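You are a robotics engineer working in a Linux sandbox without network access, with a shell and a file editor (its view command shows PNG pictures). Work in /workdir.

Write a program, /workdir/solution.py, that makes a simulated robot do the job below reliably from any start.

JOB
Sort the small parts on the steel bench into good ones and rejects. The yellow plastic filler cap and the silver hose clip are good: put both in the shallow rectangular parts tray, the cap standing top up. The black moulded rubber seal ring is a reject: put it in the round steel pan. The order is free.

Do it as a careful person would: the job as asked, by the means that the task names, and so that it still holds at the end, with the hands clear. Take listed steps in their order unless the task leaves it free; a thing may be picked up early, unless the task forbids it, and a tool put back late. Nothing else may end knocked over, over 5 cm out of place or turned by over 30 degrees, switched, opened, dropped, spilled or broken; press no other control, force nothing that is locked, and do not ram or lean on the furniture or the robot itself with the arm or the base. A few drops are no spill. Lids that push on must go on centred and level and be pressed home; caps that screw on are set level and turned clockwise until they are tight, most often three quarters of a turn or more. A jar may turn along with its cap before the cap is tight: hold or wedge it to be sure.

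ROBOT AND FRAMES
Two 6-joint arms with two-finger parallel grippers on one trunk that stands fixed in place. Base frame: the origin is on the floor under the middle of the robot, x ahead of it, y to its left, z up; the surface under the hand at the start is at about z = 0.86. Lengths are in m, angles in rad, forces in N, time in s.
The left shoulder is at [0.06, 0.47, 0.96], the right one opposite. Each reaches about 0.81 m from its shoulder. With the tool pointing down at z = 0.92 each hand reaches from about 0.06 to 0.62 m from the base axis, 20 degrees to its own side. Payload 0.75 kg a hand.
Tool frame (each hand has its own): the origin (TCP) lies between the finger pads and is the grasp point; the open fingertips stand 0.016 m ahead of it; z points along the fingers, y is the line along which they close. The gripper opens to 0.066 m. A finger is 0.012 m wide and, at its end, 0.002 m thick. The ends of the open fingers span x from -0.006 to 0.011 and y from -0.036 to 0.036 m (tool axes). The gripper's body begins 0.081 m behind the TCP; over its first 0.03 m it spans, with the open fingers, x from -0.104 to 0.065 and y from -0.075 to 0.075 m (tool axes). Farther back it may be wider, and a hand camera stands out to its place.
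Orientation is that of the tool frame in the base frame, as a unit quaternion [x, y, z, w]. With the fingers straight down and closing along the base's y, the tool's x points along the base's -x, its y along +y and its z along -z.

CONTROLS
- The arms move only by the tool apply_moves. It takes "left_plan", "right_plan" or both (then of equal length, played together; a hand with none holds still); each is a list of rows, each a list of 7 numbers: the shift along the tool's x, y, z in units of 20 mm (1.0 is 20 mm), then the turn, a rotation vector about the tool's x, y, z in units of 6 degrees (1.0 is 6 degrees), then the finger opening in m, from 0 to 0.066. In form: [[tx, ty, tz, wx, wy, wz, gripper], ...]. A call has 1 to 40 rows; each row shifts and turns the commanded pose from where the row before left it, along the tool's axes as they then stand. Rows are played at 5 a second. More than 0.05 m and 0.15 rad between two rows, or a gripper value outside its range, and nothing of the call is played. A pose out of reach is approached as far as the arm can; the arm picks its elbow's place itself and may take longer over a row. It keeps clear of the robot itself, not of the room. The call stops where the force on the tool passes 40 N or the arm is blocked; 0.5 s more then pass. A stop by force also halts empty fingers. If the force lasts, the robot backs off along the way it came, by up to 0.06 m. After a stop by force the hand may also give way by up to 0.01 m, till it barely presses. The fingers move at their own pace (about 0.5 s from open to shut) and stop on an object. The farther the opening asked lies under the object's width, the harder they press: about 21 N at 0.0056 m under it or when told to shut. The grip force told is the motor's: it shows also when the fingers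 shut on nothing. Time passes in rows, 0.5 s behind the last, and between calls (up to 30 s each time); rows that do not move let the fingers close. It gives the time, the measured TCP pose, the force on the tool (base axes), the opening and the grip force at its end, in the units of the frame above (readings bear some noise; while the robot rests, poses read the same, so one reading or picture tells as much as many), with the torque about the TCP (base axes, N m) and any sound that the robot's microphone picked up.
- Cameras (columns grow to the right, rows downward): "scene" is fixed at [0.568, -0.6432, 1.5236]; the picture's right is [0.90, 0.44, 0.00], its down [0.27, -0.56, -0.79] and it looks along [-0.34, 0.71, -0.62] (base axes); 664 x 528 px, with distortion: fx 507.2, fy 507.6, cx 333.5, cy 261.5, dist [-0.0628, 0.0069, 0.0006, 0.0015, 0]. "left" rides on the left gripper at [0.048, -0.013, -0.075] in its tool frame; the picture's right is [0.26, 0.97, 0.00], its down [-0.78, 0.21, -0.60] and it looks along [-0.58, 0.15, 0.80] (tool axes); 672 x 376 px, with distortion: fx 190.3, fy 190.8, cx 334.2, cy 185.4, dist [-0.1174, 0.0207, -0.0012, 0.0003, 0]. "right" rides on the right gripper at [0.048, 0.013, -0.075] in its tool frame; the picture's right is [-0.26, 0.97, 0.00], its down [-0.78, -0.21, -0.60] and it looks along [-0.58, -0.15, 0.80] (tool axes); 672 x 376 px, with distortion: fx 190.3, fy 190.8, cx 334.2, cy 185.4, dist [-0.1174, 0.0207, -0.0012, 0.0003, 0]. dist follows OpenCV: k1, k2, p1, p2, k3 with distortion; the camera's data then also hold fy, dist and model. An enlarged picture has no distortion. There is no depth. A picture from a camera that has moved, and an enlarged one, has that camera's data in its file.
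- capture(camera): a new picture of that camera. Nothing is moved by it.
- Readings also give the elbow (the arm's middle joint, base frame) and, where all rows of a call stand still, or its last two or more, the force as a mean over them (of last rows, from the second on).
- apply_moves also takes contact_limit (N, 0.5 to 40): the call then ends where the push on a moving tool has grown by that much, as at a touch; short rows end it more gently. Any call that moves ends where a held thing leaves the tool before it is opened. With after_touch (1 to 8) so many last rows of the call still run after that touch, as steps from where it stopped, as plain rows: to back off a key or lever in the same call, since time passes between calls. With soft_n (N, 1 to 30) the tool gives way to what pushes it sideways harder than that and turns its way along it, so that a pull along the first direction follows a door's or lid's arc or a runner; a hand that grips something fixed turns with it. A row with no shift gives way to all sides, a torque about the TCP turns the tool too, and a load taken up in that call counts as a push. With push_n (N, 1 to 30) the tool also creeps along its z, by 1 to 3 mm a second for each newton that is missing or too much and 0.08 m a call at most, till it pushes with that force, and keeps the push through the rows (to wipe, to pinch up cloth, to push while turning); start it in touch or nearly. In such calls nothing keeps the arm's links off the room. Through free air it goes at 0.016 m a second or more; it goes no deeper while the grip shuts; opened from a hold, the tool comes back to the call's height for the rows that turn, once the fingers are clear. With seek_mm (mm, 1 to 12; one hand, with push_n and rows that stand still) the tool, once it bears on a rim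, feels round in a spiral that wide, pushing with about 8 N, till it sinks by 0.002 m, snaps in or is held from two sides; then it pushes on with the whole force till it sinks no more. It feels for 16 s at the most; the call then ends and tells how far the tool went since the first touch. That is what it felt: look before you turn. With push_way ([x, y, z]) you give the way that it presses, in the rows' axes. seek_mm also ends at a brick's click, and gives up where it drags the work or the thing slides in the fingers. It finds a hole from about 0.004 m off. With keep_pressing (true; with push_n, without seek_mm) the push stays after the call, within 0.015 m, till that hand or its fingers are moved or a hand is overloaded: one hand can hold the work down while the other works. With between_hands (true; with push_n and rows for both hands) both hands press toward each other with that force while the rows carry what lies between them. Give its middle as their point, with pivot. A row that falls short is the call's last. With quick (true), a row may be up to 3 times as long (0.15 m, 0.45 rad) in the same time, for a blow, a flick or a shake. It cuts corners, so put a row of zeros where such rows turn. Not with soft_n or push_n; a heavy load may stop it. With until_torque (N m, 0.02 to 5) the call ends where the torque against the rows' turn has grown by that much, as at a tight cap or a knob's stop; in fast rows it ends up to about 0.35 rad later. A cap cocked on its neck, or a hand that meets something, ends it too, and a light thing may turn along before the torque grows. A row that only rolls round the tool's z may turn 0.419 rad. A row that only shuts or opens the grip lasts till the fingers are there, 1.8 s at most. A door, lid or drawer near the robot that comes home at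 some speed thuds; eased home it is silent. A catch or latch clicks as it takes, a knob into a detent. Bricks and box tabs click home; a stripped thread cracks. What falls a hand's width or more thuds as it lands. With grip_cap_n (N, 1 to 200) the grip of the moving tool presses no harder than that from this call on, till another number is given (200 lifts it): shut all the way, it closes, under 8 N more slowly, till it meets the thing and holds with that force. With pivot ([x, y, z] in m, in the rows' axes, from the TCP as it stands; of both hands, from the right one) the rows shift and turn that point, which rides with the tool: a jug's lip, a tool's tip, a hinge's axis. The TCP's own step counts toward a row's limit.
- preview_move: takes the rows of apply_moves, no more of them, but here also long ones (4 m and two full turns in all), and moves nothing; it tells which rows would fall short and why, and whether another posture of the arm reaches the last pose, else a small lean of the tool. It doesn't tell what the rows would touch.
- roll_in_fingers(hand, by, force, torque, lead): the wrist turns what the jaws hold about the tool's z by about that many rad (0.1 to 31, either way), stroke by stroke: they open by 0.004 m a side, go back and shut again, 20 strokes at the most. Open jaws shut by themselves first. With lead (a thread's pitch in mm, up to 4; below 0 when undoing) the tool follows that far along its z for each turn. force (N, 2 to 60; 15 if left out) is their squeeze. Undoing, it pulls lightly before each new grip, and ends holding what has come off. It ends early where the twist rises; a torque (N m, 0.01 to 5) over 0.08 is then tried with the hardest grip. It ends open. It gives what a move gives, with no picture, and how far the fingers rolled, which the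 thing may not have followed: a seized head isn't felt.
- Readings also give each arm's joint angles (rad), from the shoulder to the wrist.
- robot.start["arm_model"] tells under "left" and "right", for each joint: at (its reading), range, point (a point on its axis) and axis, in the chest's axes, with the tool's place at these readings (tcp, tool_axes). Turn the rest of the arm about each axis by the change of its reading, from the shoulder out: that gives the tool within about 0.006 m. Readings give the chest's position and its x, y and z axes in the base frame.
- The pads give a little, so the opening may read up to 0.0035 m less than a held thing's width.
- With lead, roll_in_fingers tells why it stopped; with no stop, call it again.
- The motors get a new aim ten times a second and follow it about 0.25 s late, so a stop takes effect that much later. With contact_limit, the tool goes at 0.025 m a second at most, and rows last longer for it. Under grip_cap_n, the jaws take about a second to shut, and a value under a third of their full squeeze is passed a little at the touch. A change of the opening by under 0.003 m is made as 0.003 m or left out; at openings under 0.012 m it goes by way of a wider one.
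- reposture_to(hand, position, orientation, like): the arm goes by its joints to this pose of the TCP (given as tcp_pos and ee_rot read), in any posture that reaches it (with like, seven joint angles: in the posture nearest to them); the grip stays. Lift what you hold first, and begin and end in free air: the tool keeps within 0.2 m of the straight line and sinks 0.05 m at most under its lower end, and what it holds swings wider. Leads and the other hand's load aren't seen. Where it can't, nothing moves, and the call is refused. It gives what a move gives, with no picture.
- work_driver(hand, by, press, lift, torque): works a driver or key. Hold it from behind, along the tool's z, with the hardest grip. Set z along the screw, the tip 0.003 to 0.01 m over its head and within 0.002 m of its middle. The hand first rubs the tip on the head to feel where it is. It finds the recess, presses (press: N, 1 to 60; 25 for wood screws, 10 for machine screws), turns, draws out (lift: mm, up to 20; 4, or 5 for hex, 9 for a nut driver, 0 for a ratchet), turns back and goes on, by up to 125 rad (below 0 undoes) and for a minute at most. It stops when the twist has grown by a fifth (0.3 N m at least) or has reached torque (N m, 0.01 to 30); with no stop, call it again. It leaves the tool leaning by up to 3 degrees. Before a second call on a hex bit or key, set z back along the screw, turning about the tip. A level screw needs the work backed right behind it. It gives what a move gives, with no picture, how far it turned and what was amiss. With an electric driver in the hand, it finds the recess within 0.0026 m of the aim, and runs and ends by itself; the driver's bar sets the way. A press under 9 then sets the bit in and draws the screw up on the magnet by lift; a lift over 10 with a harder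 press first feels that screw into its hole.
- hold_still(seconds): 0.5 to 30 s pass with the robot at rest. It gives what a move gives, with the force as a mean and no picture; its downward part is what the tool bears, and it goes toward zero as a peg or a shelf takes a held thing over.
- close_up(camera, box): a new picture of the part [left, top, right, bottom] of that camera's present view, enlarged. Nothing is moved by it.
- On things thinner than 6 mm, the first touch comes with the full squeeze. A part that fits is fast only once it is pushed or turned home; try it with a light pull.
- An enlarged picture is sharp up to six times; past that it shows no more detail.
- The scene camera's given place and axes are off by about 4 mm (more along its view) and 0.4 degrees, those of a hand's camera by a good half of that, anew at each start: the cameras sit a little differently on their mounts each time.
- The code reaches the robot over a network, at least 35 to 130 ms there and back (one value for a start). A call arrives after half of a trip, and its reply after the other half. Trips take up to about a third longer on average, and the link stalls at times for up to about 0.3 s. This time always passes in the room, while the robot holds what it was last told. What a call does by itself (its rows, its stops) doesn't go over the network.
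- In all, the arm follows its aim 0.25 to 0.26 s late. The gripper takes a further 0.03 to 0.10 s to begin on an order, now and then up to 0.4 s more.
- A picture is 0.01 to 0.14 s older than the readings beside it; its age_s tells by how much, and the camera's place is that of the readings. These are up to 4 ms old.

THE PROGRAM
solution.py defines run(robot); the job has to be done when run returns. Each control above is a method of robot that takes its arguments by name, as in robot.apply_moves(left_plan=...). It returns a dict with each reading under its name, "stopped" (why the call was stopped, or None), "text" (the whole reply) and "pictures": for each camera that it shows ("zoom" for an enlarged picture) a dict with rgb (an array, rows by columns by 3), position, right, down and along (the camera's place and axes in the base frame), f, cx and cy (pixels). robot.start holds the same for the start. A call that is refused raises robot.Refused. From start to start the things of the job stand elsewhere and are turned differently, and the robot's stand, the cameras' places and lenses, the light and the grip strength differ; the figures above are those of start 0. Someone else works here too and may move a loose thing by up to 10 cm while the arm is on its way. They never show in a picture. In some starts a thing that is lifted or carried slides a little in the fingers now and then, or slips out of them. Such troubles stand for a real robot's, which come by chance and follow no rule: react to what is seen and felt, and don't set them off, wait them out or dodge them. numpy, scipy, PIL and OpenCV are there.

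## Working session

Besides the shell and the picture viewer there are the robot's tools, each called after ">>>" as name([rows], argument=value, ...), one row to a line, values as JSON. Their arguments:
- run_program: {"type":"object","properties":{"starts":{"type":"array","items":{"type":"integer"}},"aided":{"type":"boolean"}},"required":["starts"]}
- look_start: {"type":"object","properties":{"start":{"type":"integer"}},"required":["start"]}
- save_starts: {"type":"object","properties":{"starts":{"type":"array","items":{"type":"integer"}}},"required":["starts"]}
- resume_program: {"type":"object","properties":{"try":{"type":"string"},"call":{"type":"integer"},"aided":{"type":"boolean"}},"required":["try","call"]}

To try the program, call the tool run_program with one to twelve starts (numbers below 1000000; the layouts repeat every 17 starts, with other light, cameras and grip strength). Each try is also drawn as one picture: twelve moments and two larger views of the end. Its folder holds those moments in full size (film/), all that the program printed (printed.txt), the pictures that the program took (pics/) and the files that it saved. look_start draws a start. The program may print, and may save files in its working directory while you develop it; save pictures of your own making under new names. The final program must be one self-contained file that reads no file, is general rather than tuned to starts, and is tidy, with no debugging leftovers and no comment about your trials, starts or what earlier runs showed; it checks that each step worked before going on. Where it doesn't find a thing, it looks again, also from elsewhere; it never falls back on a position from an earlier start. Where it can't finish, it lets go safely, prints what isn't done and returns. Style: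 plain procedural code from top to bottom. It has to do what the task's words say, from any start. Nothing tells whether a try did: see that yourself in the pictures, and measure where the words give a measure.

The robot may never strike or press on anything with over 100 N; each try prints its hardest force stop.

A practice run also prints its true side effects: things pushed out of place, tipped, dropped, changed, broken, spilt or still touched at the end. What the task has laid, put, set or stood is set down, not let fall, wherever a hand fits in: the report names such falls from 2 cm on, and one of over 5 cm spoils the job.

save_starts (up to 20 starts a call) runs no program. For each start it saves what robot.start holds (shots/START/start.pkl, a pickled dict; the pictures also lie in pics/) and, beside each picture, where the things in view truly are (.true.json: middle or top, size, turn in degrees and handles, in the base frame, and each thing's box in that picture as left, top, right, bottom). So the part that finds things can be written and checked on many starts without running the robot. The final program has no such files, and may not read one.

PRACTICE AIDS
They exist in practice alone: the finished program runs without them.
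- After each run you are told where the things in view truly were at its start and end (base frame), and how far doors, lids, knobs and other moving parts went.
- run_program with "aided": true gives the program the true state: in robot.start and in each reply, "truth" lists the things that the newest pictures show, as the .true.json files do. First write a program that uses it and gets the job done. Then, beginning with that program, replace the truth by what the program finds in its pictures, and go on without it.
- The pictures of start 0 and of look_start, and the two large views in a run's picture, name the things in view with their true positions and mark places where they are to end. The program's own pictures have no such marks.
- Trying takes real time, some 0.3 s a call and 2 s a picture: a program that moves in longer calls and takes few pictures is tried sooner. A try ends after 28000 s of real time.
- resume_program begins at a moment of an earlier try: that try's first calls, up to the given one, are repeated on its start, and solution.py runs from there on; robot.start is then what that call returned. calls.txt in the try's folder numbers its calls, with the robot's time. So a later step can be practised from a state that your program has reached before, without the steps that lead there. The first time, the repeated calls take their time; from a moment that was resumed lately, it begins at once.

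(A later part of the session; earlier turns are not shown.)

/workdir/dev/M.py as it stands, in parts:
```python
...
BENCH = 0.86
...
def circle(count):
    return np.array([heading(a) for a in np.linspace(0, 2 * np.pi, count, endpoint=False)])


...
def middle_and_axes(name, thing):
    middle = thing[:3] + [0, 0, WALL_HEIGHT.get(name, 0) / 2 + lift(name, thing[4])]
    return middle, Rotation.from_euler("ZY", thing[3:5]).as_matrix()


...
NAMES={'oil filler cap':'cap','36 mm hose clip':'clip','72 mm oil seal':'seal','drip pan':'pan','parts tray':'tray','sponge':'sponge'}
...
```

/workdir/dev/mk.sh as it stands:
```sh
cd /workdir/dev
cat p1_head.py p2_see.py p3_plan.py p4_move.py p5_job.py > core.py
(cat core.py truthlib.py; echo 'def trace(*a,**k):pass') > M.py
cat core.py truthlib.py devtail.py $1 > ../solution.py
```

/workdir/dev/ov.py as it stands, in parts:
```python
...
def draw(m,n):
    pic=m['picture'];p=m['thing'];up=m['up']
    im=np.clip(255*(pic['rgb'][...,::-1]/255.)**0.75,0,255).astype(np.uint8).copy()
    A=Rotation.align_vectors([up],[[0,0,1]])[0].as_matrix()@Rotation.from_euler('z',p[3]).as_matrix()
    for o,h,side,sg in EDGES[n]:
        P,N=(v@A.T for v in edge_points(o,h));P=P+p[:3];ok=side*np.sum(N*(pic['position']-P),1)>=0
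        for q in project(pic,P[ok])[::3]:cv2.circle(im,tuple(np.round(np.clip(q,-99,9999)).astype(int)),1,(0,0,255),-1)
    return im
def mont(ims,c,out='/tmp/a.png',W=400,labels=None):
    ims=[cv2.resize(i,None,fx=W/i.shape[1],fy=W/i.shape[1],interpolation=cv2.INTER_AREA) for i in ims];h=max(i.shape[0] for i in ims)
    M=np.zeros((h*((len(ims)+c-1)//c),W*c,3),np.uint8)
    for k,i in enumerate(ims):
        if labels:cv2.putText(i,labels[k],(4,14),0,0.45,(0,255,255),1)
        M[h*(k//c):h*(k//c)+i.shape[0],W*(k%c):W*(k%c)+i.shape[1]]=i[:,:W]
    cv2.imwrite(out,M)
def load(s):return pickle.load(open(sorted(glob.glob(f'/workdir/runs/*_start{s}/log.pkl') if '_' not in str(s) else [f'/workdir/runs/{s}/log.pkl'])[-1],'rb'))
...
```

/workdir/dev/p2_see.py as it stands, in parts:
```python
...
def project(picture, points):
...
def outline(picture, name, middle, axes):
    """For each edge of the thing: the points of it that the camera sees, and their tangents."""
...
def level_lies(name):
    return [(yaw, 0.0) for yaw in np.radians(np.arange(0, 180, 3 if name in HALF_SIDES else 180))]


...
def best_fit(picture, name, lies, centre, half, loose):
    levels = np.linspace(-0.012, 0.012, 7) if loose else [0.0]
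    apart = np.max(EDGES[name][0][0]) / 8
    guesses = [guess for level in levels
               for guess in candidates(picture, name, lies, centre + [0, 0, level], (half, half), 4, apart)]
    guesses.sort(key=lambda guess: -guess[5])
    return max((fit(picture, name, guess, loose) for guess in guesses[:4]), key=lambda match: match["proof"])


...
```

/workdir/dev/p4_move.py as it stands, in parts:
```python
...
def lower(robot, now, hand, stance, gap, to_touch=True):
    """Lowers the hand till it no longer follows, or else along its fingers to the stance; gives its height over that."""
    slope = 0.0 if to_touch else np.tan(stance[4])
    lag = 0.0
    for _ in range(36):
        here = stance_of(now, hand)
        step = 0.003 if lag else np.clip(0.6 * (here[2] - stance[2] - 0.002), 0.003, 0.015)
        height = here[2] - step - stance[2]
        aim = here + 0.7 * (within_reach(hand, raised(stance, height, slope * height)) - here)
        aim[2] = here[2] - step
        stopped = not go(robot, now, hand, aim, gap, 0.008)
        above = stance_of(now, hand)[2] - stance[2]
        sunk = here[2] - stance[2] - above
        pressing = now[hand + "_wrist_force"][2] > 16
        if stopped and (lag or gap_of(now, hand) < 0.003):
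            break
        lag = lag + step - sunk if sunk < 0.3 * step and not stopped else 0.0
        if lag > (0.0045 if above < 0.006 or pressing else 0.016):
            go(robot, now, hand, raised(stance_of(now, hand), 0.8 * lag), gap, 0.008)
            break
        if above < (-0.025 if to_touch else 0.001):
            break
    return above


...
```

```bash
cd /workdir/dev; python rep.py 010
cat > sh.py <<'E'
from ov import *
ims=[];lab=[]
for s in sys.argv[1:]:
    for e in load(s):
        if e['tag']=='shot':
            ims.append(np.clip(255*(e['pic']['rgb'][...,::-1]/255.)**0.75,0,255).astype(np.uint8));lab.append(f"{s} {e['name']} {e['camera']} t{[t.get('tilt') for t in e['raw'] if NAMES.get(t['name'])==e['name']]}")
ims=[cv2.resize(i,(260,200)) for i in ims]
mont(ims,5,W=260,labels=lab)
E
python sh.py 16 9 14
```

```text
010_start14 
    @3.7 clip->bench r-35 c0.0 .96 .94 T3.8 G41.6 SHOT clip scene SHOT clip right SHOT clip right SHOT clip right SHOT clip right 
    @101.5 cap->bench l-35 c0.0 .96 .92 T38.7 .97 .92 T37.7 .97 .92 T37.4 
    @139.9 seal->bench l0 c0.0 .89 .72 T-0.1 G9.2 .63 SHOT seal scene SHOT seal left SHOT seal left SHOT seal left SHOT seal left
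010_start16 
    @6.0 clip->bench r-35 c0.0 .92 .91 T2.7 G32.4 SHOT clip scene SHOT clip right SHOT clip right SHOT clip right SHOT clip right 
    @95.9 cap->bench r-35 c0.0 .96 .05 .04(-26,-32,-9) .05(-25,-32,-8) 
    @113.3 seal->bench r0 c0.0 .88 .71 T4.8 G8.4 .53 SHOT seal scene SHOT seal left SHOT seal left SHOT seal left SHOT seal left
010_start9 
    @6.4 clip->bench r-35 c0.0 .92 .19 .17(35,27,-11) .15(35,26,-8) 
    @56.7 cap->bench r-35 c0.0 short .95(-1,-19,-14) .92 T6.3 G46.6 SHOT cap scene SHOT cap right SHOT cap right SHOT cap right SHOT cap right 
    @115.8 seal->bench l0 c0.0 .82 .70 T-3.5 G8.4 .65 SHOT seal scene SHOT seal left SHOT seal left SHOT seal left SHOT seal left
```

View /tmp/a.png

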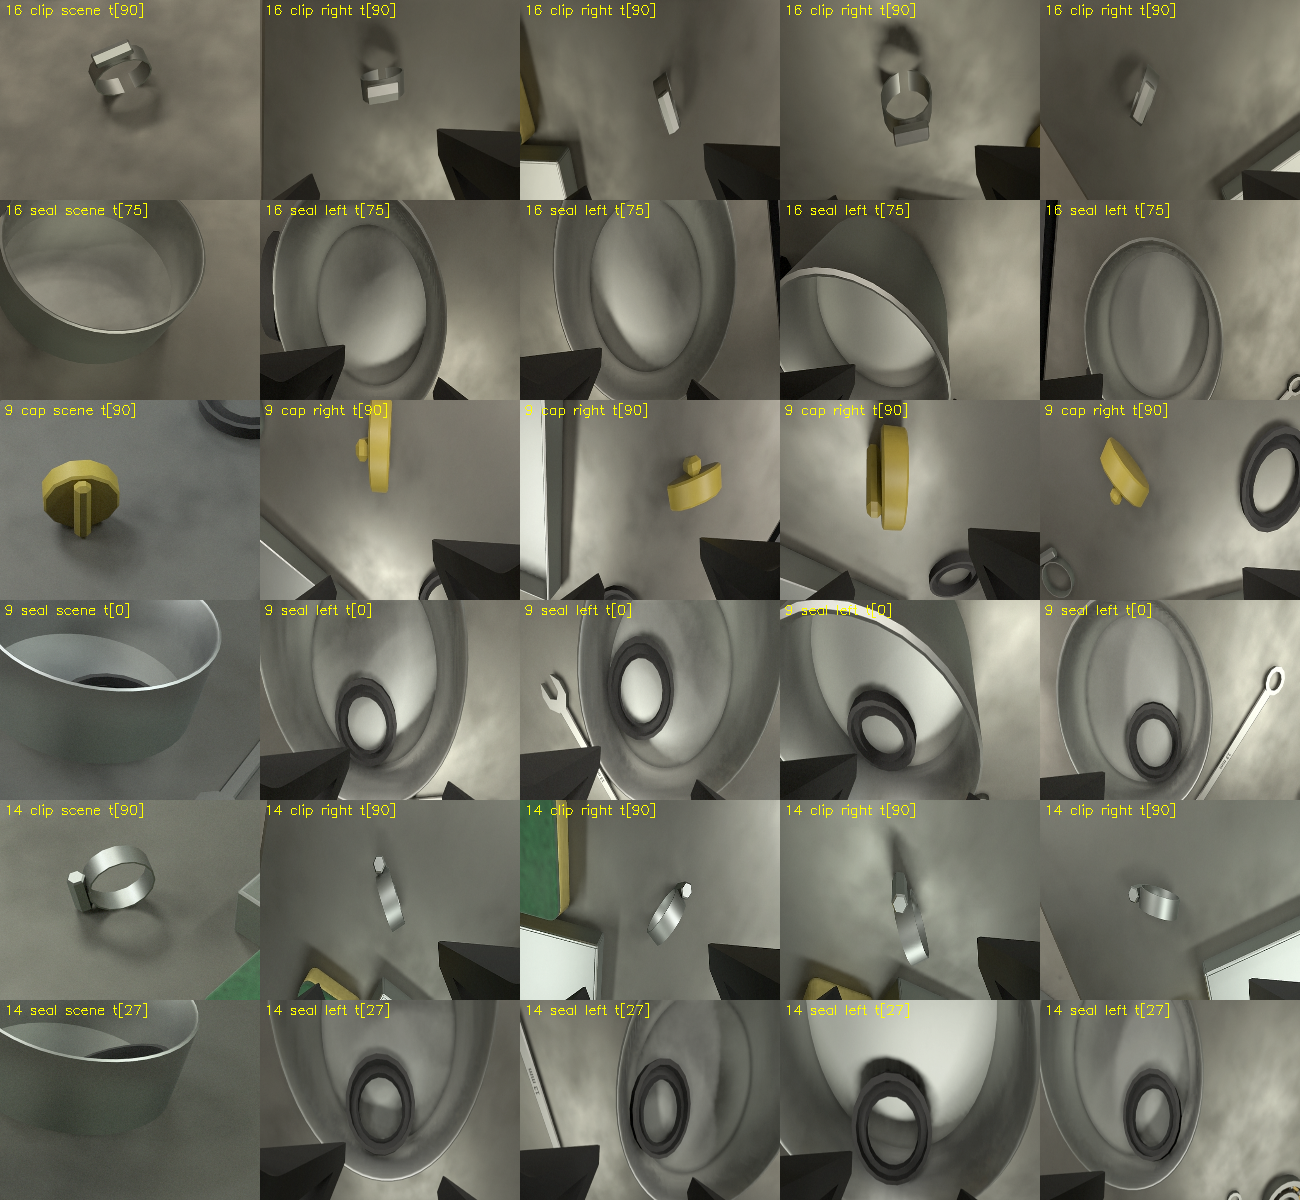

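```bash
cd /workdir/runs; grep -n -A24 "JOB cap" 010_start14/trace.txt | cut -c1-150; grep -B16 "^@.*SHOT cap scene" 010_start9/trace.txt | cut -c1-130; grep JOB 010*/trace.txt; ls 010_start14/film; grep -n " 11[0-9]\.[0-9]" 010_start14/calls.txt | head -3 | cut -c1-300
```

```text
65:@101.5 JOB cap->bench left lean -35 yaw -125 shift 0.0 cost 1.9 total 0.0
66-    107.5 left n=26 [0.2939, 0.0242, 0.9534] gap 0.0659 F [-6.6, 25.2, -3.3]  
67-@107.5 LOOK left cap p=0.96 at [334, 75, 864] d=[-1, -4, 4] tilt 1 true-err [4, 5, 4]
68-    109.5 left n=4 [0.3267, 0.0668, 0.898] gap 0.0659 F [8.2, -23.8, -2.7]  
69-    110.3 left n=1 [0.3293, 0.0669, 0.9156] gap 0.0659 F [8.2, -19.6, -2.6]  
70-@110.3 LOOK left cap p=0.92 at [335, 72, 863] d=[1, -3, -1] tilt 0 true-err [5, 2, 3]
71-    111.8 left n=2 [0.3303, 0.0648, 0.9144] gap 0.0659 F [3.5, -10.6, 3.8]  
72-    112.7 left n=1 [0.33, 0.0653, 0.9146] gap 0.0659 F [-7.5, 19.6, -1.2]  
73-    113.7 left n=2 [0.33, 0.0641, 0.927] gap 0.0659 F [-8.2, 19.2, -2.6]  
74-@113.7 TOUCH above=38.7
75-    114.9 left n=3 [0.3301, 0.064, 0.9272] gap 0.0659 F [-7.0, 17.8, -1.5]  
76-    116.1 left n=3 [0.3291, 0.0652, 0.947] gap 0.0659 F [-1.7, 6.1, -5.8]  
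77-    117.2 left n=2 [0.3301, 0.0631, 0.9568] gap 0.0659 F [3.8, -8.0, -5.1]  
78-    118.2 left n=2 [0.2999, 0.0206, 0.9812] gap 0.0659 F [-8.0, 25.7, -4.6]  
79-    119.1 left n=1 [0.295, 0.0173, 0.9623] gap 0.0659 F [-6.9, 24.2, -3.4]  
80-@119.1 LOOK left cap p=0.97 at [333, 74, 863] d=[-2, 2, 1] tilt 1 true-err [3, 4, 3]
81-    121.0 left n=4 [0.324, 0.0665, 0.8964] gap 0.0659 F [8.7, -23.5, -2.2]  
82-    121.9 left n=1 [0.3283, 0.0672, 0.9148] gap 0.0659 F [8.4, -22.6, -0.8]  
83-@121.9 LOOK left cap p=0.92 at [335, 72, 863] d=[2, -2, 0] tilt 0 true-err [5, 2, 3]
84-    123.4 left n=2 [0.3298, 0.0644, 0.9127] gap 0.0659 F [1.8, -5.3, 2.5]  
85-    124.2 left n=1 [0.3298, 0.065, 0.914] gap 0.0659 F [-9.1, 19.1, -0.8]  
86-    125.2 left n=2 [0.3294, 0.0647, 0.926] gap 0.0659 F [-7.4, 18.3, -2.9]  
87-@125.2 TOUCH above=37.7
88-    126.5 left n=3 [0.3295, 0.0647, 0.9262] gap 0.0659 F [-7.6, 18.3, -1.6]  
89-    127.7 left n=3 [0.3301, 0.0638, 0.9516] gap 0.0659 F [-4.5, 8.5, -5.1]  
@75.0 GRIP gap=46.6
    76.4 right n=4 [0.3204, -0.0961, 0.8879] gap 0.0466 F [-0.6, -2.3, -8.9]  
    77.6 right n=3 [0.3233, -0.0916, 0.9147] gap 0.0466 F [-0.3, -0.4, -9.0]  
    78.4 right n=1 [0.3225, -0.0911, 0.9248] gap 0.0466 F [0.0, -2.2, -9.5]  
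    82.2 right n=16 [0.3342, -0.099, 0.9526] gap 0.046 F [0.5, 2.6, 4.1]  
    83.0 right n=1 [0.3288, -0.1025, 0.9309] gap 0.046 F [3.6, 2.0, 5.5]  
    84.0 right n=2 [0.3314, -0.1026, 0.9164] gap 0.046 F [3.0, 2.1, 5.3]  
    85.0 right n=2 [0.3316, -0.1026, 0.9067] gap 0.046 F [-7.5, -7.4, 12.3]  
    86.0 right n=2 [0.3321, -0.1009, 0.9057] gap 0.0458 F [-3.9, -6.4, 18.2]  
    86.9 right n=1 [0.3325, -0.1005, 0.9057] gap 0.0458 F [-9.5, -6.1, 10.1]  
    88.3 right n=3 [0.3313, -0.1036, 0.897] gap 0.0598 F [-5.5, -3.8, 3.3]  
    89.7 right n=4 [0.329, -0.1052, 0.9167] gap 0.0598 F [-2.8, 0.0, -9.0]  
    90.7 right n=2 [0.331, -0.1041, 0.9375] gap 0.0598 F [-1.8, 0.0, -9.1]  
    91.5 right n=1 [0.3327, -0.1031, 0.9606] gap 0.0598 F [-2.4, -1.2, -7.8]  
    92.5 right n=2 [0.3321, -0.1038, 0.9755] gap 0.0598 F [-1.6, -1.0, -9.8]  
    98.5 right n=27 [0.254, -0.5306, 1.1243] gap 0.0657 F [-7.6, 3.3, -12.3]  
@98.5 SHOT cap scene
010_start14/trace.txt:@3.7 JOB clip->bench right lean -35 yaw 150 shift -0.005 cost 3.0 total 0.0
010_start14/trace.txt:@101.5 JOB cap->bench left lean -35 yaw -125 shift 0.0 cost 1.9 total 0.0
010_start14/trace.txt:@139.9 JOB seal->bench left lean 0 yaw -42 shift 0.03 cost 0.0 total 0.0
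010_start16/trace.txt:@6.0 JOB clip->bench right lean -35 yaw 28 shift 0.0 cost 2.8 total 0.0
010_start16/trace.txt:@95.9 JOB cap->bench right lean -35 yaw 115 shift 0.0 cost 2.1 total 0.0
010_start16/trace.txt:@113.3 JOB seal->bench right lean 0 yaw 108 shift -0.03 cost 0.4 total 0.0
010_start9/trace.txt:@6.4 JOB clip->bench right lean -35 yaw 1 shift 0.0 cost 2.6 total 0.0
010_start9/trace.txt:@56.7 JOB cap->bench right lean -35 yaw 126 shift 0.0 cost 1.9 total 0.0
010_start9/trace.txt:@115.8 JOB seal->bench left lean 0 yaw -55 shift 0.03 cost 0.0 total 0.0
00_0s.png
01_16s.png
02_43s.png
03_53s.png
04_71s.png
05_83s.png
06_108s.png
07_121s.png
08_144s.png
09_162s.png
10_183s.png
11_198s.png
74:74 110.3 s apply_moves
75:75 110.4 s capture
76:76 110.6 s close_up
```

```bash
cd /workdir/dev
sed -i 's/or pressing else 0.016)/or pressing else 0.026)/' p4_move.py
sed -i 's/levels = np.linspace(-0.012, 0.012, 7) if loose else \[0.0\]/levels = np.linspace(-0.012, 0.012, 3 if lies[0][1] else 7) if loose else [0.0]/' p2_see.py
python - <<'E'
s=open('ov.py').read()
i=s.index("    A=Rot");j=s.index("    return im")
s=s[:i]+'''    mid,A=(m['middle'],m['axes']) if 'middle' in m else middle_and_axes(n,np.array([*p[:4],0]))
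    for P,_ in outline(pic,n,mid,A):
        for q in project(pic,P)[::3]:cv2.circle(im,tuple(np.round(np.clip(q,-99,9999)).astype(int)),2,(0,0,255),-1)
'''+s[j:]
open('ov.py','w').write(s)
E
sh mk.sh
cat > t_lie.py <<'E'
from ov import *
import time
from multiprocessing import Pool
cv2.setNumThreads(1)
def one(a):
    s,e=a;n=e['name'];t0=time.time();tr=[t for t in e['raw'] if NAMES.get(t['name'])==n]
    c=np.array([*tr[0]['centre'][:2],BENCH]) if tr else e['spot']
    ms=[best_fit(e['pic'],n,[(y,t) for y in np.radians(np.arange(0,360,15))] if t else level_lies(n),c,0.03,e['camera']!='scene') for t in(0,0.45,0.8,1.15,np.pi/2)]
    b=max(ms,key=lambda m:m['proof']);v=e['pic']['position']-b['middle'];v/=np.linalg.norm(v)
    return f"{s} {n} {e['camera']:5s} true{tr[0]['tilt'] if tr else '?'} "+' '.join(f"{m['proof']:.2f}/{np.degrees(m['thing'][4]):.0f}/{np.degrees(m['thing'][3]):.0f}" for m in ms)+f" d{np.round((b['thing'][:3]-c)*1000)} open{np.degrees(np.arcsin(abs(v@b['up']))):.0f} {time.time()-t0:.0f}s",cv2.resize(draw(b,n),(260,200))
if __name__=='__main__':
    J=[(s,e) for s in sys.argv[1:] for e in load(s) if e['tag']=='shot' and not(s=='16' and e['name']=='seal')]
    R=Pool(2).map(one,J,1)
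    for r in R:print(r[0])
    mont([r[1] for r in R],5,W=260)
E
OMP_NUM_THREADS=1 python t_lie.py 16 9 14
```

```text
16 clip scene true90 0.40/0/-0 0.65/26/-153 0.34/46/31 0.38/66/44 0.76/90/-152 d[ 3. -4. -0.] open33 4s
16 clip right true90 0.32/0/-0 0.42/32/22 0.50/50/22 0.52/67/31 0.69/88/-151 d[ -3. -13.  -1.] open11 8s
16 clip right true90 0.20/0/-0 0.24/27/39 0.44/52/-158 0.56/69/19 0.82/87/29 d[  2. -10. -15.] open2 8s
16 clip right true90 0.54/0/-0 0.41/25/-167 0.45/44/-150 0.55/70/-153 0.75/89/-150 d[ -2. -12. -10.] open40 13s
16 clip right true90 0.37/0/-0 0.32/27/50 0.39/48/-162 0.57/66/32 0.80/90/29 d[ -7. -14. -10.] open1 8s
9 cap scene true90 0.69/0/0 0.51/26/-0 0.55/46/-135 0.54/66/-30 0.90/90/123 d[-2.  7. -0.] open43 3s
9 cap right true90 0.10/0/-0 0.25/27/-74 0.24/50/-56 0.20/72/134 0.80/85/128 d[-11.  -6.   2.] open6 4s
9 cap right true90 0.34/0/0 0.13/28/121 0.31/54/120 0.70/67/123 0.68/89/126 d[-11.  -4.  -5.] open11 5s
9 cap right true90 0.32/0/0 0.32/26/139 0.34/46/135 0.62/70/139 0.91/90/124 d[-1. -6. -9.] open7 8s
9 cap right true90 0.15/0/0 0.35/28/-107 0.35/49/-72 0.96/65/-50 0.91/85/129 d[-16.  -7.   0.] open15 5s
9 seal scene true0 0.26/0/0 0.51/26/105 0.49/46/119 0.32/66/169 0.23/90/95 d[-26.  12.   0.] open11 11s
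9 seal left  true0 0.68/0/-0 0.63/29/148 0.52/40/147 0.43/60/135 0.26/89/46 d[-6.  6.  8.] open72 12s
9 seal left  true0 0.87/0/0 0.45/25/-152 0.45/42/-161 0.30/64/-165 0.35/89/-55 d[-6.  5.  8.] open82 10s
9 seal left  true0 0.90/0/0 0.38/26/163 0.31/42/125 0.39/67/149 0.54/90/135 d[-5.  7.  1.] open42 28s
9 seal left  true0 0.80/0/0 0.77/25/100 0.60/39/126 0.46/63/134 0.39/87/16 d[-7.  8.  8.] open73 12s
14 clip scene true90 0.36/0/-0 0.60/26/-149 0.54/46/-43 0.43/66/-76 0.77/90/-32 d[ 8. 12.  0.] open40 5s
14 clip right true90 0.21/0/0 0.26/32/-36 0.31/49/154 0.54/67/-30 0.70/88/-29 d[0. 2. 9.] open2 8s
14 clip right true90 0.21/0/-0 0.36/29/111 0.41/52/-25 0.76/67/153 0.68/88/150 d[ 11.   4. -14.] open14 8s
14 clip right true90 0.28/0/-0 0.36/24/0 0.68/43/1 0.51/72/137 0.49/86/-42 d[19. 22. 13.] open2 13s
14 clip right true90 0.25/0/-0 0.31/32/-11 0.37/53/150 0.48/74/136 0.76/90/151 d[ 2.  7. -3.] open9 7s
14 seal scene true27 0.31/0/0 0.51/26/142 0.41/46/152 0.38/66/-178 0.44/90/-167 d[-12.  30.   0.] open9 14s
14 seal left  true27 0.58/0/0 0.64/21/124 0.92/27/-174 0.38/60/179 0.30/90/62 d[-1.  0.  3.] open74 11s
14 seal left  true27 0.58/0/-0 0.96/26/-173 0.61/42/-39 0.37/65/-34 0.44/90/166 d[-0.  1.  3.] open60 10s
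14 seal left  true27 0.50/0/-0 0.88/26/180 0.45/34/151 0.30/69/167 0.24/89/179 d[ 0. -2.  1.] open72 22s
14 seal left  true27 0.70/0/0 0.96/26/-174 0.60/34/89 0.32/64/163 0.42/89/31 d[-3.  2.  3.] open67 10s
```

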